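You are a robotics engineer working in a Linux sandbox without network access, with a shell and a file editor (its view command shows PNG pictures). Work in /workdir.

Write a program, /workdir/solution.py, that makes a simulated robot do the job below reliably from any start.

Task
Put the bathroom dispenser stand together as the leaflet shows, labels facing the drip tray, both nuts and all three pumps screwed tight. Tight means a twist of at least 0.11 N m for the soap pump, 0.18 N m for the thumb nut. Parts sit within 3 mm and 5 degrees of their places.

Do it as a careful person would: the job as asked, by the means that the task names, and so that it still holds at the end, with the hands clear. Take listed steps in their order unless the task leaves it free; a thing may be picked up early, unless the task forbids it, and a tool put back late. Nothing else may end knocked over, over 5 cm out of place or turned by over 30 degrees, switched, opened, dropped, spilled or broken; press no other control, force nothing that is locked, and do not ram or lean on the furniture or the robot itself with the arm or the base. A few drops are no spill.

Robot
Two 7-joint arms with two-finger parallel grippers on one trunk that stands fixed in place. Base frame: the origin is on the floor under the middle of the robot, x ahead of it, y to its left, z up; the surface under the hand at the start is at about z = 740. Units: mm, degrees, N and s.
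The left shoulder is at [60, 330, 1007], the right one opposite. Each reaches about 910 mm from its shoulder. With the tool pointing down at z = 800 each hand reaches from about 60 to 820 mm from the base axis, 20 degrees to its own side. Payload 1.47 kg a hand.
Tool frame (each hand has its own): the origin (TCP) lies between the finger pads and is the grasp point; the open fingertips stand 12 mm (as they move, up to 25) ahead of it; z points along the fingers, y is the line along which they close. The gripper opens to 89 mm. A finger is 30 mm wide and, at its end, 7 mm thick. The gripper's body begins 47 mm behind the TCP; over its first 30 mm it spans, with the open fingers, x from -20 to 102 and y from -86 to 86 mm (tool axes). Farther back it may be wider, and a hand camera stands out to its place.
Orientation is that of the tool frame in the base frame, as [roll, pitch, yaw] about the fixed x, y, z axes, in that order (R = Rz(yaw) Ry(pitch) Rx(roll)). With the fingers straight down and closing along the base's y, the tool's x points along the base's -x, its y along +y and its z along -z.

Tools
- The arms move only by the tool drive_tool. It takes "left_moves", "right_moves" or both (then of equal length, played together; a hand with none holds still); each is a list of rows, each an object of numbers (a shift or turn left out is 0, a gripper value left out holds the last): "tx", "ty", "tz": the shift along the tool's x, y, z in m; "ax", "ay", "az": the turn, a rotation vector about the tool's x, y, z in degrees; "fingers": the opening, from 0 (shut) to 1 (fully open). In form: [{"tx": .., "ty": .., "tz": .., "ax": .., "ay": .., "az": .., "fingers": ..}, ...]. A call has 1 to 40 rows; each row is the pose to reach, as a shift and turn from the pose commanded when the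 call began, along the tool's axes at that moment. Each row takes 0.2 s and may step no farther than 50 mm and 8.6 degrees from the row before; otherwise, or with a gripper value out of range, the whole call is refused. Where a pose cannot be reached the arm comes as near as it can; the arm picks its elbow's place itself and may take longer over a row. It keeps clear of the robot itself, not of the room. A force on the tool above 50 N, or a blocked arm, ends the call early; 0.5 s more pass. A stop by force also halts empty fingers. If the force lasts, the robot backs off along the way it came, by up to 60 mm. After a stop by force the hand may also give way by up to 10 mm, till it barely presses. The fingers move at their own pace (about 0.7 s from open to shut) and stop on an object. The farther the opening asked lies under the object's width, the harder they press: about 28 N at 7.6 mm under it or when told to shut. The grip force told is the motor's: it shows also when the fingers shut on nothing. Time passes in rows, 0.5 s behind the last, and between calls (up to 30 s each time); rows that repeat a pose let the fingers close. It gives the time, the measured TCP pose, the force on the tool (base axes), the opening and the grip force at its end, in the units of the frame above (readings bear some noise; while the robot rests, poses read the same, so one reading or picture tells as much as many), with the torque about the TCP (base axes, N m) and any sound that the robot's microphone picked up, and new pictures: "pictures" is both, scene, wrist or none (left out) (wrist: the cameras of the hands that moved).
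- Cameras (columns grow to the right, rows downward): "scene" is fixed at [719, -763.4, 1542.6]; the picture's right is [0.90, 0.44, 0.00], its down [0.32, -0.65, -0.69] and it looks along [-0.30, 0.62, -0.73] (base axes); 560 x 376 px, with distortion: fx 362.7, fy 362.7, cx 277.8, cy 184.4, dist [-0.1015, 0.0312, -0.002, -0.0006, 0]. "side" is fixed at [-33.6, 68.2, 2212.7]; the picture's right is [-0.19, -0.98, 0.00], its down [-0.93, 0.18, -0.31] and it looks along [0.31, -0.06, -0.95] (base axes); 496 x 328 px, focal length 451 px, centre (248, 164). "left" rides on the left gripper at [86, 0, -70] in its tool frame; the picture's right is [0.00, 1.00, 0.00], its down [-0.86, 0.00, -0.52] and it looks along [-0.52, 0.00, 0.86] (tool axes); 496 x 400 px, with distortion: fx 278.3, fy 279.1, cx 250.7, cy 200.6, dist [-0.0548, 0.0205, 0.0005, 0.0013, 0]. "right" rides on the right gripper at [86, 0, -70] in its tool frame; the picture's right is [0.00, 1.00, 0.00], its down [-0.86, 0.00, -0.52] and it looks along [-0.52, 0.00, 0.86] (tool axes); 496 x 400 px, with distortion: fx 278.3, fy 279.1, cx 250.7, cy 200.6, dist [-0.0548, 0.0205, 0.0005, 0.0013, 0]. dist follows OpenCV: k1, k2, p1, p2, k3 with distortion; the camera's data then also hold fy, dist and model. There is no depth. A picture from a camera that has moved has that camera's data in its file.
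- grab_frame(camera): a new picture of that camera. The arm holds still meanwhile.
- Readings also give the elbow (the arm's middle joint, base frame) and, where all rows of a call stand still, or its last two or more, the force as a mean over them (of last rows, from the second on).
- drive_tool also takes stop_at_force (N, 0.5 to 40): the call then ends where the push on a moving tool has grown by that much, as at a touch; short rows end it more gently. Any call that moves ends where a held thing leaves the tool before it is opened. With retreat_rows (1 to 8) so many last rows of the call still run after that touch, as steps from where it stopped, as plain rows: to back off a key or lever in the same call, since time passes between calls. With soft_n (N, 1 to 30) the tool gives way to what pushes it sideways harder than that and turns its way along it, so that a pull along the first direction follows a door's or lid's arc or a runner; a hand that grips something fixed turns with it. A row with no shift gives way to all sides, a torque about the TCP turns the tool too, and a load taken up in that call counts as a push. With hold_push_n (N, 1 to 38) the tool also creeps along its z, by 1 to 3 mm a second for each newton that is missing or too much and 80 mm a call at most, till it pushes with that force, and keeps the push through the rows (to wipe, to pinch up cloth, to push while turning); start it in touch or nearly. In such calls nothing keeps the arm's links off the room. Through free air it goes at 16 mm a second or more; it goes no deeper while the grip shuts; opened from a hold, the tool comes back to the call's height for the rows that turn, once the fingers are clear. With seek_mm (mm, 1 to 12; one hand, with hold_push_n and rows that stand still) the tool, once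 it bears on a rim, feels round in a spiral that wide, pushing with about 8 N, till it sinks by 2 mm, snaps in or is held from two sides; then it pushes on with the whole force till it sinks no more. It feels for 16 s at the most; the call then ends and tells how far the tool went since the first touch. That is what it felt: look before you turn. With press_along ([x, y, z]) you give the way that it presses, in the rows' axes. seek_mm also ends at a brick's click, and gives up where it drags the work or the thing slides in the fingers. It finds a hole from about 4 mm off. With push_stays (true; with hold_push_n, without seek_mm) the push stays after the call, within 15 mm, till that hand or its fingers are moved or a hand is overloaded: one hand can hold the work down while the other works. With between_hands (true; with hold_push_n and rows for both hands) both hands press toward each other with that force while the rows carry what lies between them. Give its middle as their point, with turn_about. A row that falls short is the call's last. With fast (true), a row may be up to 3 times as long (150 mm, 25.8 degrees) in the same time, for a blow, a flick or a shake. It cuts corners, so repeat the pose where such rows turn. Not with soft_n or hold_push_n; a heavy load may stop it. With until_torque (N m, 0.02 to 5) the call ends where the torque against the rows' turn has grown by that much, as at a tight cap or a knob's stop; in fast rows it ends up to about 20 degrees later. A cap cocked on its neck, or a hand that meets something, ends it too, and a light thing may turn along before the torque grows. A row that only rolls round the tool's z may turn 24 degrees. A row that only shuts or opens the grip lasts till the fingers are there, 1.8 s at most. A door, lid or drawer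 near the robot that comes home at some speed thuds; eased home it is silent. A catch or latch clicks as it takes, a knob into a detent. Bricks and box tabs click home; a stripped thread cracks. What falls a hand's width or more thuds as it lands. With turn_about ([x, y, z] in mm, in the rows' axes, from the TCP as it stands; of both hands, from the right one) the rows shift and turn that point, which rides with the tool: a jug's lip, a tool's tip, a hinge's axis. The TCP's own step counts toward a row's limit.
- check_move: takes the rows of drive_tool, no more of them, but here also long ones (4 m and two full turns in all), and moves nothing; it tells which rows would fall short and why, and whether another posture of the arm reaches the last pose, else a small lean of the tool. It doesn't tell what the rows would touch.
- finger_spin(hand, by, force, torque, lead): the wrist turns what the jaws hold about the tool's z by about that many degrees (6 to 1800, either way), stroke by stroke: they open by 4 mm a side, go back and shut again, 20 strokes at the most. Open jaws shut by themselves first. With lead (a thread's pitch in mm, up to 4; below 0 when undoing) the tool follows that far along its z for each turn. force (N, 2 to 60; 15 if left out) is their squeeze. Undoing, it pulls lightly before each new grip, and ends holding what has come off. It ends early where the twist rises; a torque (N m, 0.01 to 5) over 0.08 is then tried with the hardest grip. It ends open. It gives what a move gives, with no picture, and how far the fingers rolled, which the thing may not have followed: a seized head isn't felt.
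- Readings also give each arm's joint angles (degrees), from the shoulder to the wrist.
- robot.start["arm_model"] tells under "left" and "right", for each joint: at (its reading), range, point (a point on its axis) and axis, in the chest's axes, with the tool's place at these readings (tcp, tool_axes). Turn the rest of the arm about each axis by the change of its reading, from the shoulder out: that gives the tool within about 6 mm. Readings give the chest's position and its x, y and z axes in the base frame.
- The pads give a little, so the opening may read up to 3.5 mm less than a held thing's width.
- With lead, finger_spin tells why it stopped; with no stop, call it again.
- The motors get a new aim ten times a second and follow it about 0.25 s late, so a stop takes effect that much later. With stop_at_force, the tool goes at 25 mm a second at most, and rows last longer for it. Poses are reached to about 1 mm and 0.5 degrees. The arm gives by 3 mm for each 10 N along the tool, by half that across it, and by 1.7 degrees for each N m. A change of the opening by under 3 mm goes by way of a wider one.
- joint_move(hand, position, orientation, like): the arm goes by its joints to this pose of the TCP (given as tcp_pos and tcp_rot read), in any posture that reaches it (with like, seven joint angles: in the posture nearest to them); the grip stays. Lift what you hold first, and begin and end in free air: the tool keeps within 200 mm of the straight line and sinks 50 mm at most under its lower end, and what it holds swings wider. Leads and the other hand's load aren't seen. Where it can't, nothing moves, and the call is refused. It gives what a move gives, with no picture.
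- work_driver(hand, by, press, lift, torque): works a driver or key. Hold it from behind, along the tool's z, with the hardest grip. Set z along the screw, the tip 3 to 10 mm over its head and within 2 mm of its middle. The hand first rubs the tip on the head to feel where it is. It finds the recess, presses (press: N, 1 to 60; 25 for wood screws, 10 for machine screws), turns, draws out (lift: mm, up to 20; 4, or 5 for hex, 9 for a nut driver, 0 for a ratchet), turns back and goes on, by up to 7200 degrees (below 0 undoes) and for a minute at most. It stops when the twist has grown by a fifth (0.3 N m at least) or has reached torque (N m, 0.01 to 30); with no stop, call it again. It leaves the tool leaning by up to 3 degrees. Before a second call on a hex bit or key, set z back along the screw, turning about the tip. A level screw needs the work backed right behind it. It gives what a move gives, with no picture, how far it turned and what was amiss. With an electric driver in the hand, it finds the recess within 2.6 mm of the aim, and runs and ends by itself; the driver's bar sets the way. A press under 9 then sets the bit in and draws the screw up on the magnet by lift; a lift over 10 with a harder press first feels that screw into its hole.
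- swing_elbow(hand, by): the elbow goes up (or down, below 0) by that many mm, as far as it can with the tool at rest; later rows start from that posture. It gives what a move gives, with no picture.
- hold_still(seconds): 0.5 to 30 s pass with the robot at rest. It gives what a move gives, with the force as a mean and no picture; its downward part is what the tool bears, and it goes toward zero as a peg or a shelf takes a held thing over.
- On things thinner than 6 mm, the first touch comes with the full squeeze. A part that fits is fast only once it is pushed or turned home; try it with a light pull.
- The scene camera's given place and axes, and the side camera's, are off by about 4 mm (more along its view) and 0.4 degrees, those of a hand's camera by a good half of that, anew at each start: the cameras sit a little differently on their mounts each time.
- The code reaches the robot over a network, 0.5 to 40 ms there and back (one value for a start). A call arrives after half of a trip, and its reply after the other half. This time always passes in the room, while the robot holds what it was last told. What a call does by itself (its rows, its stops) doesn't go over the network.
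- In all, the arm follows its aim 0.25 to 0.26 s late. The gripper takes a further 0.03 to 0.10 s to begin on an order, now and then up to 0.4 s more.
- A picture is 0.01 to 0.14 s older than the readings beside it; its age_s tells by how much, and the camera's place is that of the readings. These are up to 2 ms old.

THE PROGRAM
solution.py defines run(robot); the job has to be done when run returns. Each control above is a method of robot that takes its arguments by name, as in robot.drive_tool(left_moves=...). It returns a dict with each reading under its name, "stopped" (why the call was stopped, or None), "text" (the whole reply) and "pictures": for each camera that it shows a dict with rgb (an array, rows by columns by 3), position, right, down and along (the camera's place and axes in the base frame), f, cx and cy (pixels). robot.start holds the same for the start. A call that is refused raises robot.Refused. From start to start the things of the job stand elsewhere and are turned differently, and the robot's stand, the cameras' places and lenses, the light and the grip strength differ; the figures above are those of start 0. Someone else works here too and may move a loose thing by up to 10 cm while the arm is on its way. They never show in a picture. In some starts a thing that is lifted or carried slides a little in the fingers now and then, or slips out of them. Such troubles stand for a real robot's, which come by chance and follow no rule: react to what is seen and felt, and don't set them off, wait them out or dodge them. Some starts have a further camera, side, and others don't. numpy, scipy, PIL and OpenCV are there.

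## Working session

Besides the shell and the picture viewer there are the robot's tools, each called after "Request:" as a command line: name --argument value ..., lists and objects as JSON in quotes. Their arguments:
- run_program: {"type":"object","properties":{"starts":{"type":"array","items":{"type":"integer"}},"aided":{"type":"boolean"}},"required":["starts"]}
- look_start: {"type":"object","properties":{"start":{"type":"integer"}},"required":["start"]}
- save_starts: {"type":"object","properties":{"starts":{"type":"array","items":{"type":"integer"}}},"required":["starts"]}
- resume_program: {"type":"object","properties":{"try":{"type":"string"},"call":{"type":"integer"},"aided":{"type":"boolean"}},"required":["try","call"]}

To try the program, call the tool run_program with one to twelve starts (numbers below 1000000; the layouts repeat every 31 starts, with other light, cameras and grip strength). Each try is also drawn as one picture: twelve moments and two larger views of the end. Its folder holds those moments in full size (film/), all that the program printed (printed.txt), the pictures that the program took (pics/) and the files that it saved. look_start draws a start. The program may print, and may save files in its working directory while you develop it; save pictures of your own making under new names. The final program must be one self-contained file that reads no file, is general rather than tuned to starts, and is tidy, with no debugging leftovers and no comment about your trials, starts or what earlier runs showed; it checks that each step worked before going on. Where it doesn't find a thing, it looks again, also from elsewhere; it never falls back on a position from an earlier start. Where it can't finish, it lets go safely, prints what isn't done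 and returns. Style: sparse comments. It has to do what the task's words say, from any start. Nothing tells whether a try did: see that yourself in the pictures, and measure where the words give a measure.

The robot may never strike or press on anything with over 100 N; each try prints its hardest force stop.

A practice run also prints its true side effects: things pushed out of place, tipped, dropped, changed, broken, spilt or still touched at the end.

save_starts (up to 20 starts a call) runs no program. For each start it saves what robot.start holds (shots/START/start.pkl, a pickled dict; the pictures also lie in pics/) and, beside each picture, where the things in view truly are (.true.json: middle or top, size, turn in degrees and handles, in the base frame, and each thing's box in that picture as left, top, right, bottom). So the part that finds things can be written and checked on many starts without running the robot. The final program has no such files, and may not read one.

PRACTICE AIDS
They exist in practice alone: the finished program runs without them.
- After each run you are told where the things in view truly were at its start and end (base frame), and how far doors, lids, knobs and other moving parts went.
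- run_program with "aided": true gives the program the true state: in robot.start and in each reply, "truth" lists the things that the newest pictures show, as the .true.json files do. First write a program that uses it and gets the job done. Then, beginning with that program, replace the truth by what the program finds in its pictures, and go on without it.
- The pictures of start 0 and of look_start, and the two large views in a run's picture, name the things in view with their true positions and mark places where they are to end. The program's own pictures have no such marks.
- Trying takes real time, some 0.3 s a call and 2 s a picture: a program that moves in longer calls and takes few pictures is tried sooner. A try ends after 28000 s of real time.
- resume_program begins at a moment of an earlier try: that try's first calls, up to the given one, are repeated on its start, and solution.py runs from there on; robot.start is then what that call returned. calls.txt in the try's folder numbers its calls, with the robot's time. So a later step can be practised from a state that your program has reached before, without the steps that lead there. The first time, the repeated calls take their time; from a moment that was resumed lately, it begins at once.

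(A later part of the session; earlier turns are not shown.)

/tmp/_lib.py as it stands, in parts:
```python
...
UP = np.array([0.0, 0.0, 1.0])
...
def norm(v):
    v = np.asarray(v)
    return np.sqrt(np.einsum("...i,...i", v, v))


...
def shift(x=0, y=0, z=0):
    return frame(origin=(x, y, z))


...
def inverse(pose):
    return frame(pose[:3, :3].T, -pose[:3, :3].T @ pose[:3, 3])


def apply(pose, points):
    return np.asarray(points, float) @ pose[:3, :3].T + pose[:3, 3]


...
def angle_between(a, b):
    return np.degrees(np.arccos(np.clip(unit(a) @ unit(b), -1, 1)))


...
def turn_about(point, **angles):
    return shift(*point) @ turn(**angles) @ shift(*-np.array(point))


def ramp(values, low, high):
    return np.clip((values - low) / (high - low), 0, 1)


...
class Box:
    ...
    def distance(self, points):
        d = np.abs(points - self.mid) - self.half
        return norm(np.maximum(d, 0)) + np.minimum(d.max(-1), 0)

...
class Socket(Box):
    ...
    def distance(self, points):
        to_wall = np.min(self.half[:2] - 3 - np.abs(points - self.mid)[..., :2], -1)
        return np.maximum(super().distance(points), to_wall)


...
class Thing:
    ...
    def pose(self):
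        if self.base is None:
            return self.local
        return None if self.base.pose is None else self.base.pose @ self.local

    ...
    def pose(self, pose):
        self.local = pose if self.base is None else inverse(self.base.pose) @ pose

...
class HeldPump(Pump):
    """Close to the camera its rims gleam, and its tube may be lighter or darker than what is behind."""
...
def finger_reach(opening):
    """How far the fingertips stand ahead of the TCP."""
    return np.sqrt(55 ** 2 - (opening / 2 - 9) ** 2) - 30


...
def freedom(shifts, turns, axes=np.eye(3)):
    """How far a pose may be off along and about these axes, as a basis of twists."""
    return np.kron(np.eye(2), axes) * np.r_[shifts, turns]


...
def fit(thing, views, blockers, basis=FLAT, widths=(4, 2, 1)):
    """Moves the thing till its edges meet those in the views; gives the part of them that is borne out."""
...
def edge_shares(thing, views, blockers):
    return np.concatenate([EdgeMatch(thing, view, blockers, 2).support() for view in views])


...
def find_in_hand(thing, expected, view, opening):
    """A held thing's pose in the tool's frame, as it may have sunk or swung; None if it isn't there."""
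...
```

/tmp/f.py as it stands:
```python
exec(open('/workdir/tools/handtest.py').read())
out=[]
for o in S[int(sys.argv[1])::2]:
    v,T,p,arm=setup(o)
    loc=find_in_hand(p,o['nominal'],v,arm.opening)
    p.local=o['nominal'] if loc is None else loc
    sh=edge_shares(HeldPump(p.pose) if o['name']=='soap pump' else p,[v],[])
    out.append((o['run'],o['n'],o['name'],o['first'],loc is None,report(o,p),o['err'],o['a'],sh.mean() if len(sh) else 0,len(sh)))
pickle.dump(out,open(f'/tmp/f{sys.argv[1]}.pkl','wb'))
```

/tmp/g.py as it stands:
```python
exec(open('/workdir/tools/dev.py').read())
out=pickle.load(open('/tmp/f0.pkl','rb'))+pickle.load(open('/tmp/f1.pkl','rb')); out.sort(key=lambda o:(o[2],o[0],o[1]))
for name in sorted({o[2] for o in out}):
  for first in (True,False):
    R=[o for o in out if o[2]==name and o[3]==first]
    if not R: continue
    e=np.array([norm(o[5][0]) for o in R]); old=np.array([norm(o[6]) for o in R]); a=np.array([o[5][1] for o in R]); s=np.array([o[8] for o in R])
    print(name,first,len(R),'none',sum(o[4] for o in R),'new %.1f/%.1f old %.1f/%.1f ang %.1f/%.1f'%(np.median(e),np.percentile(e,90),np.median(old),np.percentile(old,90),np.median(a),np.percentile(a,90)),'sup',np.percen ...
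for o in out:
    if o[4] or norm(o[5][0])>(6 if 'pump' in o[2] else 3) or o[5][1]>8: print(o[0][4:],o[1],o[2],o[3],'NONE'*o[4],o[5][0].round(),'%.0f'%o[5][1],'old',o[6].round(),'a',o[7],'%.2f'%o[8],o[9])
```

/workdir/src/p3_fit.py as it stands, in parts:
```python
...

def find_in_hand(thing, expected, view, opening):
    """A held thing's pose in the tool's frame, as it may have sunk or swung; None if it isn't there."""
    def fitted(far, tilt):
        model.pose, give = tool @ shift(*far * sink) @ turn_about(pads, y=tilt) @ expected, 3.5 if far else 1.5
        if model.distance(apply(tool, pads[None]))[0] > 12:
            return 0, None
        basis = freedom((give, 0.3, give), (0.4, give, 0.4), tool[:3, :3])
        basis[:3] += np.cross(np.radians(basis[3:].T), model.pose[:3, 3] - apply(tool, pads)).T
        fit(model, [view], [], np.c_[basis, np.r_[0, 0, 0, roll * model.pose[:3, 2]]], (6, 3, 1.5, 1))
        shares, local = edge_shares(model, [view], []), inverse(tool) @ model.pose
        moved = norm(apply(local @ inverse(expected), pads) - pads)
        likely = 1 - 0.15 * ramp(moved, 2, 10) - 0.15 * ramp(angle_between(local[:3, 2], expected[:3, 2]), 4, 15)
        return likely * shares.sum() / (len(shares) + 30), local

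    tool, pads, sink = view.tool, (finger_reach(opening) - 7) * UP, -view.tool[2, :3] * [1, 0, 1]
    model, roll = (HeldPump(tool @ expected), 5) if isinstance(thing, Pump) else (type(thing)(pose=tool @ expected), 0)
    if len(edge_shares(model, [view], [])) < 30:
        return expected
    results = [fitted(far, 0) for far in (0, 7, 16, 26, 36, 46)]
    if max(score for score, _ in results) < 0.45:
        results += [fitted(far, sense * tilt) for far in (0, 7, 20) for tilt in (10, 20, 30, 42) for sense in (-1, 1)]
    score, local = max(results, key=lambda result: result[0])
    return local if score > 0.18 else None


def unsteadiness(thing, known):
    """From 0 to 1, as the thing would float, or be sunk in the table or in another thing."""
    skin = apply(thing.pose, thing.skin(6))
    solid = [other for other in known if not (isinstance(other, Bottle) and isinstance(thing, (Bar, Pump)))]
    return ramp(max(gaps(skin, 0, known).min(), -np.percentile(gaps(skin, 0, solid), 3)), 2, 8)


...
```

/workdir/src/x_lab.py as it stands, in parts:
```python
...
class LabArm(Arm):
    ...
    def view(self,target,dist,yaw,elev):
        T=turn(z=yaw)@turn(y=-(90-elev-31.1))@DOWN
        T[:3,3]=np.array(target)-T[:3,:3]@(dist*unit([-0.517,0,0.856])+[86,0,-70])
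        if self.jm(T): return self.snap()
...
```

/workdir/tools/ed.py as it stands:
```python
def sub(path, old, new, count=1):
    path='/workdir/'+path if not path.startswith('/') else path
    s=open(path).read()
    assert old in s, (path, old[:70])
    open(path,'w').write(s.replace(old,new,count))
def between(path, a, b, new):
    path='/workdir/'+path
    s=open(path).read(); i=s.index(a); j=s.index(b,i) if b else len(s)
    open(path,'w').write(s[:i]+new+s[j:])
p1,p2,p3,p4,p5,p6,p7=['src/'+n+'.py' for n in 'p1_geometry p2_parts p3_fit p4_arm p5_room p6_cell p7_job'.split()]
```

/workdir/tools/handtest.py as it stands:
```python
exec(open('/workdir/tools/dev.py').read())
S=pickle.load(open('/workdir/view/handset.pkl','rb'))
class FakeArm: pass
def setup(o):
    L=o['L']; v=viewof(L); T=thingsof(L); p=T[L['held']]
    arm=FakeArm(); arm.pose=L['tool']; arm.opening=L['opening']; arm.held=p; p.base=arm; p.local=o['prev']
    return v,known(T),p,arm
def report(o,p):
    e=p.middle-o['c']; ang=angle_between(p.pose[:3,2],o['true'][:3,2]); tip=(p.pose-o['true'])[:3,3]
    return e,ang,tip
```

View /workdir/view/show.png

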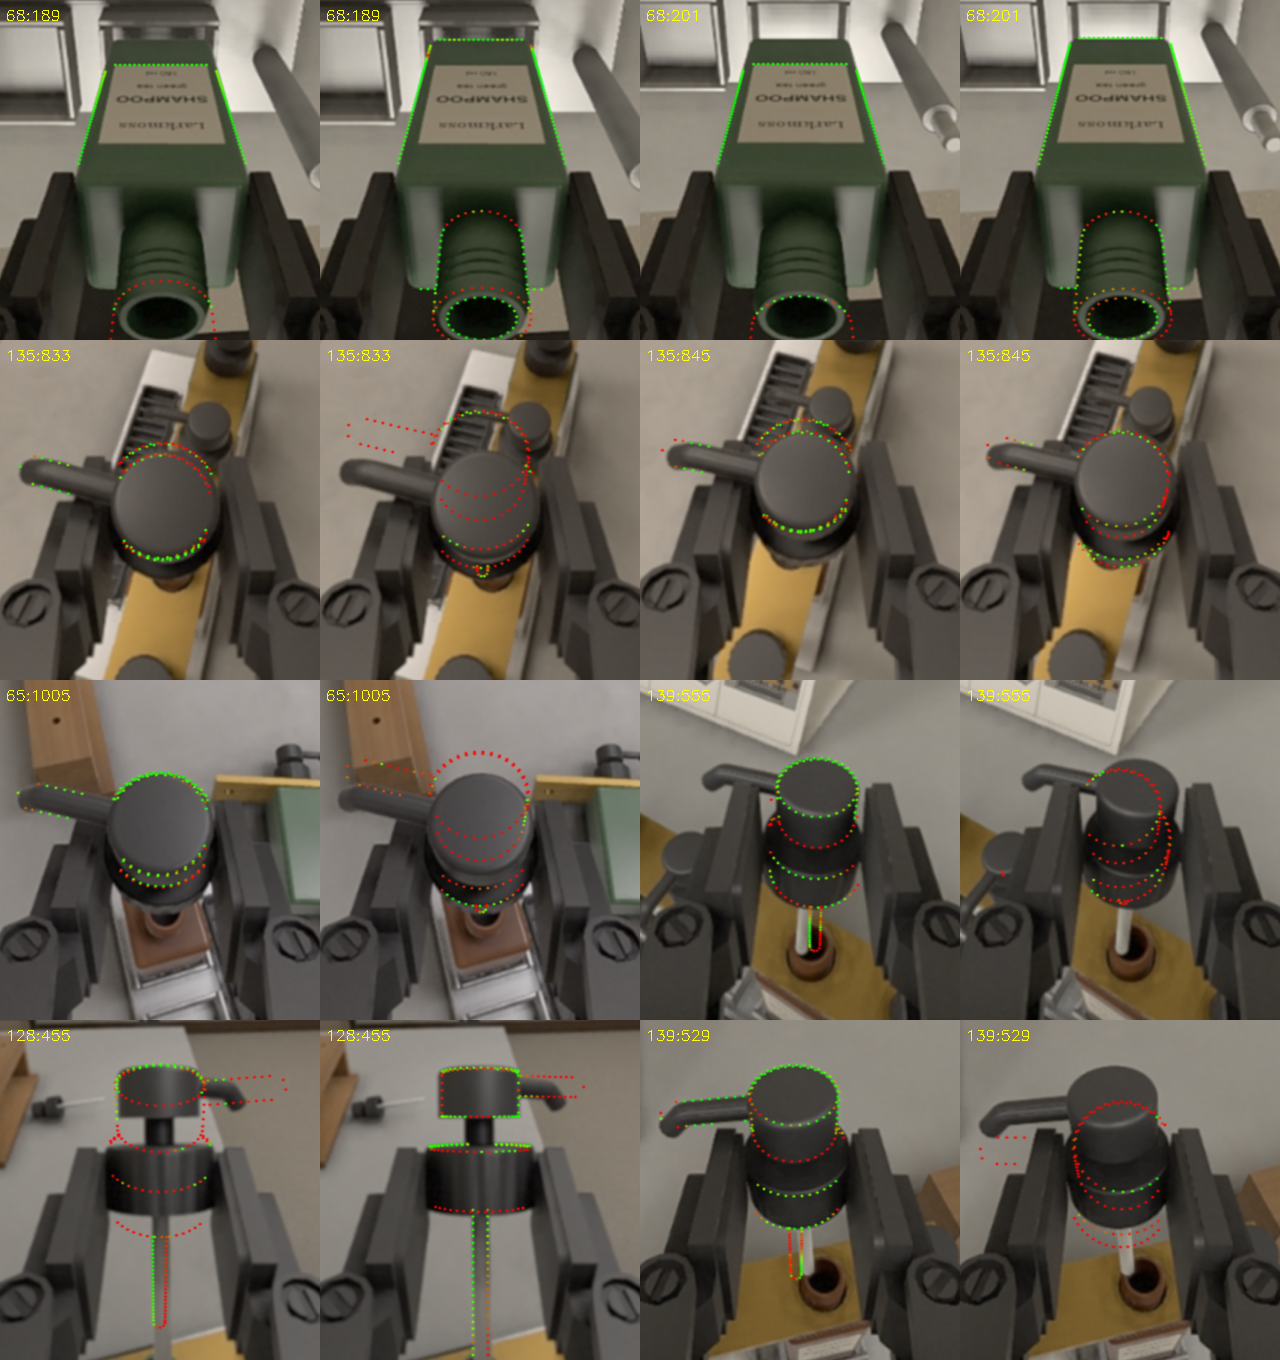

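```bash
cd /workdir; export OMP_NUM_THREADS=1 OPENBLAS_NUM_THREADS=1; python3 - <<'E'
exec(open('/workdir/tools/ed.py').read())
between(p3,'def find_in_hand','def unsteadiness','''def find_in_hand(thing, expected, view, opening):
    """A held thing's pose in the tool's frame, as it may have sunk or swung; None if it isn't there."""
    def fitted(far, tilt):
        model.pose, give = tool @ shift(*far * sink) @ turn_about(pads, y=tilt) @ expected, 3.5 if far or tilt else 1.5
        if model.distance(apply(tool, pads[None]))[0] > 12:
            return 0, 0, None
        basis = freedom((give, 0.3, give), (0.3 + play, give, 0.3 + play), tool[:3, :3])
        basis[:3] += np.cross(np.radians(basis[3:].T), model.pose[:3, 3] - apply(tool, pads)).T
        score = fit(model, [view], [], np.c_[basis, np.r_[0, 0, 0, 5 * play * model.pose[:3, 2]]], (6, 3, 1.5, 1))
        local = inverse(tool) @ model.pose
        moved, swung = norm(apply(local @ inverse(expected), pads) - pads), angle_between(local[:3, 2], expected[:3, 2])
        likely = 1 - 0.25 * ramp(moved, 2, 10) - 0.2 * ramp(swung, 4, 15)
        return likely * score * np.sum(edge_shares(model, [view], []) - 0.1), score, local

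    tool, pads, sink = view.tool, (finger_reach(opening) - 7) * UP, -view.tool[2, :3] * [1, 0, 1]
    model, play = (HeldPump(tool @ expected), 1) if isinstance(thing, Pump) else (type(thing)(pose=tool @ expected), 0)
    if len(edge_shares(model, [view], [])) < 30:
        return expected
    results = [fitted(far, 0) for far in (0, 7, 16, 26, 36, 46)]
    if max(score for _, score, _ in results) < 0.5:
        results += [fitted(far, sense * tilt) for far in (0, 7, 20) for tilt in (10, 20, 30, 42) for sense in (-1, 1)]
    _, score, local = max(results, key=lambda result: result[0])
    return local if score > 0.25 else None


''')
E
time (python3 /tmp/f.py 0 & python3 /tmp/f.py 1; wait); python3 /tmp/g.py | grep -v "start75 ... lock"
```

```text
body wash True 22 none 0 new 0.9/2.0 old 0.7/1.5 ang 0.4/1.0 sup [0.5 0.6 0.7] n [144.  164.1 175.5]
body wash False 1 none 0 new 0.4/0.4 old 0.3/0.3 ang 0.7/0.7 sup [0.76 0.76 0.76] n [141. 141. 141.]
conditioner True 21 none 0 new 0.9/1.3 old 1.0/2.1 ang 0.4/0.7 sup [0.45 0.54 0.66] n [139. 146. 165.]
conditioner False 3 none 0 new 1.1/1.2 old 1.2/11.9 ang 0.7/1.3 sup [0.49 0.49 0.5 ] n [191. 192. 196.]
drip tray True 20 none 0 new 0.9/1.4 old 0.8/2.3 ang 0.3/0.9 sup [0.59 0.67 0.7 ] n [449.  545.1 670. ]
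drip tray False 2 none 0 new 1.1/1.4 old 1.4/2.1 ang 0.8/0.8 sup [0.58 0.59 0.64] n [551. 562. 606.]
lock bar True 25 none 0 new 0.5/0.9 old 0.5/0.9 ang 0.1/0.8 sup [0.73 0.77 0.83] n [295.  297.4 300. ]
lock bar False 28 none 0 new 0.6/2.5 old 1.5/3.6 ang 13.7/26.3 sup [0.41 0.73 0.78] n [192.  195.1 228.5]
shampoo True 25 none 0 new 0.7/0.9 old 0.8/1.7 ang 0.3/1.2 sup [0.45 0.55 0.68] n [106.  126.4 168. ]
shampoo False 2 none 0 new 6.2/10.7 old 5.9/10.2 ang 1.0/1.5 sup [0.58 0.6  0.66] n [192.  192.4 194. ]
soap pump True 90 none 1 new 1.9/6.0 old 2.4/15.6 ang 1.4/4.6 sup [0.12 0.47 0.58] n [ 11.  107.9 167. ]
soap pump False 86 none 0 new 2.1/7.5 old 4.2/17.3 ang 1.7/14.5 sup [0.3  0.48 0.57] n [ 92. 113. 138.]
thumb nut True 50 none 0 new 0.8/1.5 old 1.5/2.3 ang 2.6/3.5 sup [0.57 0.67 0.8 ] n [37. 38. 40.]
thumb nut False 10 none 0 new 1.2/2.7 old 2.2/2.9 ang 3.0/10.6 sup [0.57 0.63 0.79] n [36.  37.8 40. ]
start41 106 conditioner True  [ -2. -13.  -5.] 4 old [ -2. -14.  -6.] a 0.0 0.54 179
start68 189 shampoo False  [  0.  -0. -12.] 2 old [ -0.  -0. -11.] a 0.0 0.58 192
start65 658 soap pump False  [-4. -7. -3.] 17 old [-1.  2. -6.] a 5.5 0.49 145
start65 684 soap pump False  [-5.  3.  1.] 1 old [-0. 12. 12.] a -2.0 0.44 125
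start65 689 soap pump False  [-5.  4.  1.] 1 old [-4.  4.  0.] a -15.0 0.57 158
start65 766 soap pump False  [-0.  1. -3.] 12 old [-1.  0. -6.] a -10.0 0.54 100
start65 1005 soap pump True  [-0. -2.  0.] 10 old [-1. -3. -6.] a -4.5 0.55 96
start68 766 soap pump True  [-3.  2. -0.] 19 old [-1.  1.  0.] a 9.0 0.63 210
start68 1208 soap pump False  [19.  9.  4.] 22 old [14.  2.  6.] a 10.0 0.42 138
start41 768 soap pump True NONE [-4. 49.  6.] 70 old [-4. 50.  6.] a -70.0 0.12 251
start128 455 soap pump True  [ 1. 11.  6.] 10 old [-0. -7. -4.] a -33.0 0.49 194
start128 456 soap pump False  [ 1. 11.  5.] 10 old [-0. -7. -4.] a -33.0 0.48 193
start131 454 soap pump False  [1. 1. 6.] 8 old [ 3. -2. 12.] a -8.5 0.60 205
start135 232 soap pump True  [-3. -4.  7.] 2 old [-2. -3.  6.] a 0.0 0.62 232
start135 289 soap pump True  [-9. 17. -1.] 1 old [-9. 17. -1.] a 0.0 0.55 212
start135 736 soap pump True  [13. -6.  2.] 1 old [13. -6.  1.] a 1.5 0.53 153
start135 833 soap pump True  [-3.  9.  0.] 24 old [ 1.  1. -6.] a -7.0 0.41 112
start135 845 soap pump False  [-6. 15.  4.] 21 old [0. 2. 6.] a 1.0 0.44 114
start135 856 soap pump False  [ 4. -7. 10.] 26 old [1. 3. 6.] a -2.5 0.34 182
start135 864 soap pump False  [ 3. -2.  5.] 21 old [ 1.  3. 13.] a -4.0 0.30 177
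start135 875 soap pump False  [ -1.  -0. -18.] 23 old [ 1.  9. -9.] a -8.5 0.51 120
start139 529 soap pump False  [-2. -0.  0.] 19 old [ 0.  1. 17.] a -2.5 0.66 172
start139 530 soap pump False  [-1. -0.  0.] 19 old [ 0.  1. 18.] a -2.5 0.64 172
start139 555 soap pump True  [-5. -5.  2.] 16 old [-6. -8. 19.] a 10.0 0.62 144
start139 566 soap pump False  [-4. -4.  4.] 3 old [ 2. -2. 14.] a -24.0 0.64 170
start139 574 soap pump False  [-7. -5. 11.] 5 old [-2. -2.  1.] a -43.0 0.64 194
start139 582 soap pump False  [-9. -6.  3.] 25 old [-6. -4. 18.] a -23.5 0.64 183
start140 47 soap pump True  [-2.  0. -7.] 2 old [-2. -0. -8.] a -1.5 0.60 192
start140 397 soap pump True  [-8. -4.  0.] 2 old [-8. -4. 13.] a 1.5 0.56 167
start140 403 soap pump False  [-5. -2.  6.] 2 old [-5. -2.  5.] a -17.5 0.61 188
start62 394 thumb nut True  [ 1. -1. -2.] 46 old [ 1. -1. -2.] a -80.0 0.73 54
start62 398 thumb nut False  [ 2.  0. -2.] 61 old [ 2.  0. -2.] a 26.5 0.75 54
start121 148 thumb nut True  [2. 3. 1.] 2 old [2. 4. 2.] a 0.0 0.78 51
start140 179 thumb nut False  [ 3.  1. -3.] 1 old [-3. -1.  2.] a -0.5 0.57 41
real	2m2.255s
user	3m46.047s
sys	0m0.671s
```

```bash
cd /workdir; wc -l src/*; cat src/p1_geometry.py src/p2_parts.py
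```

```text
   346 src/p1_geometry.py
   150 src/p2_parts.py
   440 src/p3_fit.py
   220 src/p4_arm.py
   424 src/p5_room.py
   250 src/p6_cell.py
   481 src/p7_job.py
    77 src/x_base.py
    84 src/x_debug.py
    72 src/x_lab.py
    41 src/x_stress.py
  2585 total
"""Assembles the bathroom dispenser stand. Units: mm, degrees, N; poses are 4 x 4 matrices."""
import collections
import contextlib
import copy
import functools
import itertools

import cv2
import numpy as np
from scipy import ndimage
from scipy.spatial.transform import Rotation

TABLE = 740.0
OPEN = 89.0
UP = np.array([0.0, 0.0, 1.0])


class Trouble(Exception):
    """A step did not work."""


# ---------------------------------------------------------------- poses

def norm(v):
    v = np.asarray(v)
    return np.sqrt(np.einsum("...i,...i", v, v))


def unit(v):
    v = np.asarray(v, float)
    return v / np.maximum(norm(v), 1e-9)[..., None]


def frame(axes=np.eye(3), origin=(0, 0, 0)):
    pose = np.eye(4)
    pose[:3, :3], pose[:3, 3] = axes, origin
    return pose


def shift(x=0, y=0, z=0):
    return frame(origin=(x, y, z))


def turn(x=0, y=0, z=0):
    return frame(Rotation.from_rotvec([x, y, z], degrees=True).as_matrix())


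def upright(x, y, yaw=0, z=TABLE):
    return shift(x, y, z) @ turn(z=yaw)


def inverse(pose):
    return frame(pose[:3, :3].T, -pose[:3, :3].T @ pose[:3, 3])


def apply(pose, points):
    return np.asarray(points, float) @ pose[:3, :3].T + pose[:3, 3]


def rotation_between(a, b):
    return Rotation.from_matrix(b[:3, :3] @ a[:3, :3].T).as_rotvec(degrees=True)


def yaw_of(pose):
    return np.degrees(np.arctan2(pose[1, 0], pose[0, 0]))


def angle_between(a, b):
    return np.degrees(np.arccos(np.clip(unit(a) @ unit(b), -1, 1)))


def nudged(pose, twist):
    """The pose shifted, and turned about its own origin, in base axes."""
    return frame(turn(*twist[3:])[:3, :3] @ pose[:3, :3], pose[:3, 3] + twist[:3])


def turn_about(point, **angles):
    return shift(*point) @ turn(**angles) @ shift(*-np.array(point))


def ramp(values, low, high):
    return np.clip((values - low) / (high - low), 0, 1)


def blend(a, b, part):
    return nudged(a, part * np.r_[b[:3, 3] - a[:3, 3], rotation_between(a, b)])


def aimed(z, x):
    """Axes with this z, and with x as near to the given one as can be."""
    z = unit(z)
    y = unit(np.cross(z, x))
    return np.c_[np.cross(y, z), y, z]


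def lattice(*axes):
    return np.array(list(itertools.product(*axes)), float)


# ---------------------------------------------------------------- solids
# An outline is a set of rows: point, normal of the plane through eye and edge, tone.
# The tone is -1 where the inside is darker than the outside, 1 where lighter, else 0.

NO_EDGES = np.zeros((0, 7))


def edge_rows(points, tangents, outward, eye, tone):
    normals = unit(np.cross(points - eye, tangents))
    normals *= np.where(np.sum(normals * outward, -1) < 0, -1, 1)[:, None]
    return np.c_[points, normals, np.full(len(points), tone)]


def line_rows(a, b, outward, eye, tone, gap):
    count = max(1, int(norm(b - a) / gap))
    parts = (np.arange(count)[:, None] + 0.5) / count
    return edge_rows(a + parts * (b - a), b - a, outward, eye, tone)


def circle(count):
    angles = np.arange(count) * 2 * np.pi / count
    return np.c_[np.cos(angles), np.sin(angles), np.zeros(count)]


class Box:
    def __init__(self, x, y, z, tone=0, fillet=0, edges=True, hollow=0):
        spans = np.array([s if np.ndim(s) else (-s, s) for s in (x, y, z)], float)
        self.mid, self.half = spans.mean(1), np.ptp(spans, axis=1) / 2
        self.tone, self.fillet, self.edges = tone, fillet, edges
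        self.corners = self.mid + self.half * lattice(*[(-1, 1)] * 3)
        opaque = self.half - min(0.4 + 0.6 * fillet, 0.8 * self.half.min())
        self.opaque = self.mid - opaque, self.mid + opaque - hollow * UP

    def distance(self, points):
        d = np.abs(points - self.mid) - self.half
        return norm(np.maximum(d, 0)) + np.minimum(d.max(-1), 0)

    def entry(self, eye, rays):
        """The multiple of each ray at which it enters; infinite where it misses."""
        a, b = ((corner - eye) / rays for corner in self.opaque)
        enter = np.maximum(np.minimum(a, b).max(1), 0)
        return np.where(enter < np.maximum(a, b).min(1), enter, np.inf)

    def outline(self, eye, gap):
        rows, core, axes = [NO_EDGES], self.half - self.fillet, np.eye(3)
        for k, si, sj in itertools.product(range(3 * self.edges), (-1, 1), (-1, 1)):
            ni, nj = si * axes[k - 1], sj * axes[k - 2]
            mid, along = self.mid + (ni + nj) * core, axes[k] * core
            facing = sum(n @ (eye - mid) > 0 for n in (ni, nj))
            if facing == 1 or facing == 2 and not self.fillet:
                new = line_rows(mid - along, mid + along, ni + nj, eye, self.tone * (facing == 1), gap)
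                new[:, :3] += self.fillet * new[:, 3:6]
                rows.append(new)
        return np.vstack(rows)

    def skin(self, gap):
        points = lattice(*[np.linspace(-h, h, int(2 * h / gap) + 2) for h in self.half])
        return self.mid + points[np.isclose(np.abs(points), self.half).any(1)]


class Socket(Box):
    """A box that is open from top to bottom."""

    def distance(self, points):
        to_wall = np.min(self.half[:2] - 3 - np.abs(points - self.mid)[..., :2], -1)
        return np.maximum(super().distance(points), to_wall)


class Cylinder:
    def __init__(self, radius, z, x=0, y=0, tone=0, edges=True):
        self.radius, self.mid, self.half = radius, np.array([x, y, np.mean(z)]), np.ptp(z) / 2
        self.tone, self.edges = tone, edges
        self.corners = np.vstack([self.mid + radius * circle(16) + s * self.half * UP for s in (-1, 1)])

    def distance(self, points):
        p = points - self.mid
        r, z = norm(p[..., :2]) - self.radius, np.abs(p[..., 2]) - self.half
        return np.hypot(np.maximum(r, 0), np.maximum(z, 0)) + np.minimum(np.maximum(r, z), 0)

    def entry(self, eye, rays):
        o = eye - self.mid
        a, b = np.sum(rays[:, :2] ** 2, 1), rays[:, :2] @ o[:2]
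        root = np.sqrt(np.maximum(b * b - a * (o[:2] @ o[:2] - (self.radius - 0.4) ** 2), 0))
        caps = (np.array([[-1], [1]]) * (self.half - 0.4) - o[2]) / rays[:, 2]
        enter = np.maximum(np.maximum((-b - root) / a, caps.min(0)), 0)
        return np.where(enter < np.minimum((-b + root) / a, caps.max(0)), enter, np.inf)

    def outline(self, eye, gap):
        rows, o = [NO_EDGES], eye - self.mid
        if not self.edges:
            return NO_EDGES
        ring = circle(max(10, int(6.3 * self.radius / gap)))
        for s in (-1, 1):
            points = self.mid + self.radius * ring + s * self.half * UP
            side, cap = ring @ o > self.radius, s * o[2] > self.half
            new = edge_rows(points, np.cross(UP, ring), ring + s * UP, eye, self.tone)
            rows.append(new[(side != cap) | (cap and not self.tone)])
            if norm(o[:2]) > self.radius:
                a = np.arctan2(o[1], o[0]) + s * np.arccos(self.radius / norm(o[:2]))
                out = np.array([np.cos(a), np.sin(a), 0])
                mid = self.mid + self.radius * out
                rows.append(line_rows(mid - self.half * UP, mid + self.half * UP, out, eye, self.tone, gap))
        return np.vstack(rows)

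    def skin(self, gap):
        ring = circle(max(4, int(6.3 * self.radius / gap) + 1)) * self.radius
        levels = np.linspace(-self.half, self.half, int(2 * self.half / gap) + 2)
        return np.vstack([self.mid + ring + z * UP for z in levels])


class Ring:
    """A round edge on a level face."""

    def __init__(self, radius, z, x=0, y=0, tone=0):
        self.radius, self.mid, self.tone = radius, np.array([x, y, z]), tone

    def outline(self, eye, gap):
        ring = circle(max(10, int(6.3 * self.radius / gap)))
        return edge_rows(self.mid + self.radius * ring, np.cross(UP, ring), ring, eye, self.tone)


class Patch:
    """A rectangular edge on a face; it shows from the side that u x v points to."""

    def __init__(self, mid, u, v, tone=0):
        self.mid, self.u, self.v = (np.array(a, float) for a in (mid, u, v))
        self.tone = tone

    def outline(self, eye, gap):
        if unit(np.cross(self.u, self.v)) @ unit(eye - self.mid) < 0.2:
            return NO_EDGES
        sides = [(s * a, b) for a, b in ((self.u, self.v), (self.v, self.u)) for s in (-1, 1)]
        return np.vstack([line_rows(self.mid + a - b, self.mid + a + b, a, eye, self.tone, gap) for a, b in sides])


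class Line:
    def __init__(self, a, b, outward, tone=0):
        self.a, self.b, self.outward = (np.array(v, float) for v in (a, b, outward))
        self.tone = tone

    def outline(self, eye, gap):
        return line_rows(self.a, self.b, self.outward, eye, self.tone, gap)


class Thing:
    """Solids give its bulk, marks its further edges, rests the ways in which it can lie on a table.

    Probes are pairs of a shade and the points that show it; holds are where fingers can take it.
    Fallen on other things, it may lie at one of its pitches, and rolled in one of its ways.
    It moves along with its base, which is a hand or the stand; the stand's riders add to its outline.
    """
    name, colour, solids, marks, probes, holds = "", None, [], [], [], []
    rests, set_downs, mistaken_for, period, loose, sure = [np.eye(4)], [np.eye(4)], [], 180, True, 0.3
    pitches, rolled, highest, spine, yaw_step, target, hard_to_take = (), [], 0, None, 5, None, False

    def __init__(self, pose=None):
        self.base, self.local, self.riders, self.views, self.lost_at, self.screwed = None, pose, [], [], None, 0
        corners = np.vstack([s.corners for s in self.solids])
        self.bounds = Box(*np.c_[corners.min(0), corners.max(0)])
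        self.spine = self.bounds.corners if self.spine is None else self.spine

    @property
    def pose(self):
        if self.base is None:
            return self.local
        return None if self.base.pose is None else self.base.pose @ self.local

    @pose.setter
    def pose(self, pose):
        self.local = pose if self.base is None else inverse(self.base.pose) @ pose

    def attach(self, base):
        if self.fitted:
            self.base.riders.remove(self)
        pose, self.base = self.pose, base
        self.pose = pose
        if self.fitted:
            base.riders.append(self)

    @property
    def fitted(self):
        return isinstance(self.base, Thing)

    @property
    def seated(self):
        return self.target is not None and self.target.holds(self)

    @property
    def flat(self):
        """Whether it stands the right way up, on the table or on its rest."""
        return any(np.allclose(self.pose[2], (*UP, TABLE + rest[2, 3]), 0, 1e-4) for rest in self.rests)

    def tumbles(self):
        """Ways in which it may lie on other things."""
        for pitch in self.pitches:
            tilted = turn(y=pitch) @ shift(*-self.bounds.mid)
            lowest = apply(tilted, self.skin(10))[:, 2].min()
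            yield from (shift(z=height - lowest) @ tilted for height in range(0, self.highest + 1, 6))

    def placed_at(self, pose):
        twin = copy.copy(self)
        twin.pose = pose
        return twin

    def lose(self, where=None):
        if where is not None or self.pose is not None:
            self.lost_at = self.middle if where is None else where
        self.attach(None)
        self.pose, self.views = None, []

    @property
    def middle(self):
        return apply(self.pose, self.bounds.mid)

    @property
    def corners(self):
        return apply(self.pose, np.vstack([s.corners for s in self.solids]))

    def distance(self, points, within=np.inf):
        local = apply(inverse(self.pose), points)
        d = self.bounds.distance(local)
        near = d < within
        if near.any():
            d[near] = np.min([s.distance(local[near]) for s in self.solids], 0)
        return d

    def entry(self, eye, rays):
        eye, rays = apply(inverse(self.pose), eye), rays @ self.pose[:3, :3] + 1e-9
        enter = self.bounds.entry(eye, rays)
        met = np.isfinite(enter)
        if met.any():
            enter[met] = np.min([s.entry(eye, rays[met]) for s in self.solids], 0)
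        return enter

    def hides(self, eye, points):
        return self.entry(eye, points - eye) < 1

    def outline(self, eye, gap):
        pose = self.pose
        rows = np.vstack([part.outline(apply(inverse(pose), eye), gap) for part in self.solids + self.marks])
        rows = np.c_[apply(pose, rows[:, :3]), rows[:, 3:6] @ pose[:3, :3].T, rows[:, 6]]
        return np.vstack([rows] + [rider.outline(eye, gap) for rider in self.riders])

    @classmethod
    @functools.cache
    def skin(cls, gap):
        return np.vstack([s.skin(gap) for s in cls.solids])


# ---------------------------------------------------------------- the things
# Each stands on its own z = 0. On the stand, x runs from the first bottle to the last
# and -y points to the tray. A bottle's label and a pump's spout also look along -y.
# A hold is: a point between the pads, the way they close, the width, how far past it the tips may go, and a cost.

PLATE, ROW, TRAY_ROW, POST_TOP, STUD_TOP, BOTTLE_TOP, BAR_TOP = 12.0, 22.0, -31.0, 108.0, 126.0, 117.0, 6.0
SOCKETS, POSTS = (-70.0, 0.0, 70.0), (-126.0, 126.0)


class Stand(Thing):
    name, colour, period, mistaken_for, loose = "stand", "steel", 360, [turn(z=180)], False
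    solids = ([Box(142, 55, (0, PLATE), fillet=4.5), Socket(95, (TRAY_ROW - 21, TRAY_ROW + 21), (PLATE, 15), edges=False)]
              + [Socket((x - 26.5, x + 26.5), (ROW - 26.5, ROW + 26.5), (PLATE, 33), edges=False) for x in SOCKETS]
              + [Cylinder(6.9, (PLATE, POST_TOP), x, ROW) for x in POSTS]
              + [Cylinder(3.1, (POST_TOP, STUD_TOP), x, ROW) for x in POSTS])
    marks = ([Patch((0, TRAY_ROW, 14), (93.2, 0, 0), (0, 19.4, 0))]
             + [Patch((x, ROW, 33.2), (24.7, 0, 0), (0, 24.7, 0)) for x in SOCKETS])
    probes = [("steel", lattice((-95, -45, -25, 25, 45, 95), (5, 22, 39), (30,))),
              ("steel", lattice(SOCKETS, (ROW - 25, ROW + 25), (30,))),
              ("steel", np.r_[lattice((-120, -60, 0, 60, 120), (-53,), (10,)), lattice((-141, 141), (-30, 30), (10,))]),
              ("plain", np.r_[lattice((-120, 120), (-25,), (10,)), lattice((-155, 155), (-30,), (0,)),
                              lattice((-100, -30, 30, 100), (-70, 72), (0,))])]


class Bottle(Thing):
    period, mistaken_for, rests = 90, [turn(z=30), turn(z=-30)], [np.eye(4), shift(0, 50, 21.6) @ turn(x=90)]
    solids = [Box(21.6, 21.6, (0, 94.7), fillet=3), Cylinder(10.7, (94.7, BOTTLE_TOP))]
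    marks = [Ring(7.6, BOTTLE_TOP, tone=-1)]
    pitches, highest, yaw_step = range(0, 121, 12), 42, 15
    rolled = [turn_about((0, 0, 51), y=flip) @ turn(z=roll) for flip in (0, 180) for roll in (0, 30, -30)][1:]
    holds = [((0, 0, z), way, 43.5, (14, 6), cost) for z, cost in ((76, 0), (55, 1)) for way in np.eye(3)[:2]]

    def __init__(self, name="bottle", colour="cream", pose=None):
        super().__init__(pose)
        self.name, self.colour, self.label_found = name, colour, False
        self.probes = [(colour, 16 * circle(8) + 90 * UP), (colour, np.r_[14 * circle(4) + 12 * UP, 14 * circle(4) + 50 * UP])]
        if colour == "cream":
            self.probes += [("white", 15 * circle(8) + 92 * UP), ("not cream", 42 * circle(8) + 92 * UP)]

    @property
    def set_downs(self):
        return self.rests[:1] if self.pose[2, 2] > 0.9 else self.rests


class Bar(Thing):
    name, colour, rests = "lock bar", "brass", [shift(z=14), np.eye(4)]
    solids = [Box(140, 19, (0, BAR_TOP), fillet=0.1)]
    marks = [Ring(12.2, BAR_TOP, x) for x in SOCKETS] + [Ring(4.3, BAR_TOP, x) for x in POSTS]
    probes = [("brass", lattice((-135, -105, -35, 35, 105, 135), (-14, 14), (5,))),
              ("plain", lattice((-152, 152), (-12, 12), (0,)))]
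    mistaken_for, pitches, highest = [shift(x) for x in (-12, 12)], range(0, 33, 4), 132
    rolled = mistaken_for + [turn_about((0, 0, 3), x=roll) for roll in (-45, -20, 20, 45, 90)]
    holds = [((x, 0, 3), (0, 1, 0), 38, (4, 2), abs(x) / 30) for x in (0, -35, 35)]


class Tray(Thing):
    name, colour = "drip tray", "dark"
    solids = [Box(89.6, 16.2, (0, 15.5), tone=-1, fillet=1.2, hollow=2)]
    marks = [Patch((0, 0, 16), (87.6, 0, 0), (0, 14.6, 0), -1)] + [
        Line((x + 1.1 * s, -10, 13), (x + 1.1 * s, 10, 13), (s, 0, 0), 1) for x in range(-75, 76, 10) for s in (-1, 1)]
    probes = [("dark", lattice(np.linspace(-84, 84, 8), (-12, 12), (10,)))]
    mistaken_for, pitches, highest = [shift(x) for x in (-20, -10, 10, 20)], range(0, 43, 6), 84
    rolled = mistaken_for[1:3] + [turn_about((0, 0, 8), x=roll) for roll in (-90, -50, -25, 25, 50, 90, 180)]
    holds = [((x, 0, 13), (0, 1, 0), 34, (5, 3), abs(x) / 40) for x in (0, -25, 25, -50, 50)]


class Nut(Thing):
    name, colour, period, sure, yaw_step = "thumb nut", "dark", 1, 0.45, 30
    solids, marks = [Cylinder(13, (4.7, 17.4)), Cylinder(7.8, (0, 4.7), tone=-1)], [Ring(3.6, 0, tone=-1)]
    probes = [("dark", 9 * circle(8) + 15 * UP), ("light", 22 * circle(8) + 10 * UP)]
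    holds = [((0, 0, 10.5), way, 26.3, (6, 3, -1), 0) for way in circle(24)[:12]]
    pitches, highest, spine = (0, 45, 90), 132, np.outer((0, 17), UP)
    rolled = [turn_about((0, 0, 10), x=tilt * x, y=tilt * y)
              for tilt, count in ((45, 6), (90, 8), (135, 6), (180, 1)) for x, y, _ in circle(count)]

    @property
    def set_downs(self):
        """Upside down, it is righted by way of its side."""
        return [shift(z=13) @ turn(x=90)] if self.pose[2, 2] < -0.6 else self.rests


class Pump(Thing):
    name, colour, period, sure = "soap pump", "dark", 360, 0.4
    rests = ([shift(z=z) @ turn(x=tilt) @ shift(z=-70) for z, tilt in ((15.5, 102), (16, 90), (18, 76), (28, 102))]
             + [turn(x=15), shift(z=100) @ turn(x=180)])
    solids = [Cylinder(15.7, (62.2, 78), tone=-1), Cylinder(11.4, (87, 100.2), tone=-1),
              Cylinder(4, (78, 87), edges=False), Cylinder(2.2, (0.6, 62.2), tone=1),
              Box(3.1, (-34, -9), (93.2, 99.4), tone=-1, fillet=2.9)]
    probes = [("dark", np.r_[11 * circle(4) + 70 * UP, 6 * circle(4) + 93 * UP]),
              ("tube", lattice((0,), (0,), (6, 14, 22, 30, 38, 46)))]
    set_downs = [rests[0] @ turn(z=78), rests[0] @ turn(z=-78)]
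    pitches, highest, spine, yaw_step = range(0, 181, 12), 132, np.outer((62, 100), UP), 7.5
    holds = [((0, 0, z), way, *more) for way in circle(24)[:12] for z, *more in (
        (70, 31.6, (8, 4, 1), 0), (75, 31.6, (8, 4), 0.5), (93.5, 22.8, (5, 1), 3), (45, 4.4, (6,), 5), (15, 4.4, (6,), 6))]


class HeldPump(Pump):
    """Close to the camera its rims gleam, and its tube may be lighter or darker than what is behind."""
    solids = [*Pump.solids[:3], Cylinder(2.2, (0.6, 62.2)), Pump.solids[4]]
    marks = [Ring(11.1, 99.9), Ring(15.4, 77.7)]


class Holder(Thing):
    name, colour, loose = "pump holder", "wood", False
    solids = [Box(115, 35, (0, 12)), Box(115, 22, (62, 78)), Box((-115, -103), 22, (12, 62)), Box((103, 115), 22, (12, 62))]
    marks = [Ring(3, 78, x, tone=-1) for x in (-75, 0, 75)]
    probes = [("wood", lattice(np.linspace(-110, 110, 5), (-17, 17), (75,))),
              ("wood", lattice((-105, 0, 105), (-28, 28), (10,)))]
    holds = [((x, 0, 70), turn(x=tilt)[:3, 1], 46, (7,), abs(x) / 30 + abs(tilt) / 4)
             for x in (0, -35, 35) for tilt in (0, -6, 6, -12, 12)]


class Rest(Thing):
    name, colour, loose = "bar rest", "wood", False
    solids = [Box(84, 8, (0, 6), edges=False)] + [Box((x - 6, x + 6), 30, (0, 14), edges=False) for x in (-90, 90)]


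class Leaflet(Thing):
    name, colour, loose, period = "leaflet", "white", False, 360
    rests = [shift(z=5) @ turn(x=60)]
    solids = [Box(210, (-4, 297), (-150, 0), edges=False)]
    marks = [Patch((0, 148.5, 0), (210, 0, 0), (0, 148.5, 0), 1)]
    probes = [("white", lattice(np.linspace(-195, 195, 8), (12, 35), (0,))),
              ("white", lattice((-200, 200), (80, 140, 200, 280), (0,))),
              ("steel", lattice((-150, -50, 50, 150), (50, 65, 165, 180), (0,))),
              ("plain", lattice(np.linspace(-195, 195, 8), (-14,), (12,)))]


def finger_reach(opening):
    """How far the fingertips stand ahead of the TCP."""
    return np.sqrt(55 ** 2 - (opening / 2 - 9) ** 2) - 30


def finger_hulls(opening):
    tip, y = finger_reach(opening), opening / 2
    hulls = [lattice((-16, 15), (y - 0.5, y + 6.5), (tip - 45, tip - 0.5)),
             lattice((-9, 9), (y, y + 13), (tip - 45, tip - 12)),
             np.vstack([lattice((-17, 17), (y, y + 19), (tip - 38, tip - 52)),
                        lattice((-17, 17), (8, 54 + 0.38 * opening), (-45,))])]
    return [hull * [1, side, 1] for hull in hulls for side in (-1, 1)]


class ShutFingers(Thing):
    solids = [Box(1, 1, 1, edges=False)]
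    marks = [line for s in (-1, 1) for line in (
        Line((15, 2 * s, 22.8), (15, 5.4 * s, 22.8), UP, -1), Line((15, 6.1 * s, 22), (15, 6.1 * s, 12), (0, s, 0), -1),
        Line((8.6, 8 * s, 11.8), (8.6, 12 * s, 11.8), UP, -1),
        Line((8.6, 12.8 * s, 11), (8.6, 12.8 * s, -3), (0, s, 0), -1))]
```

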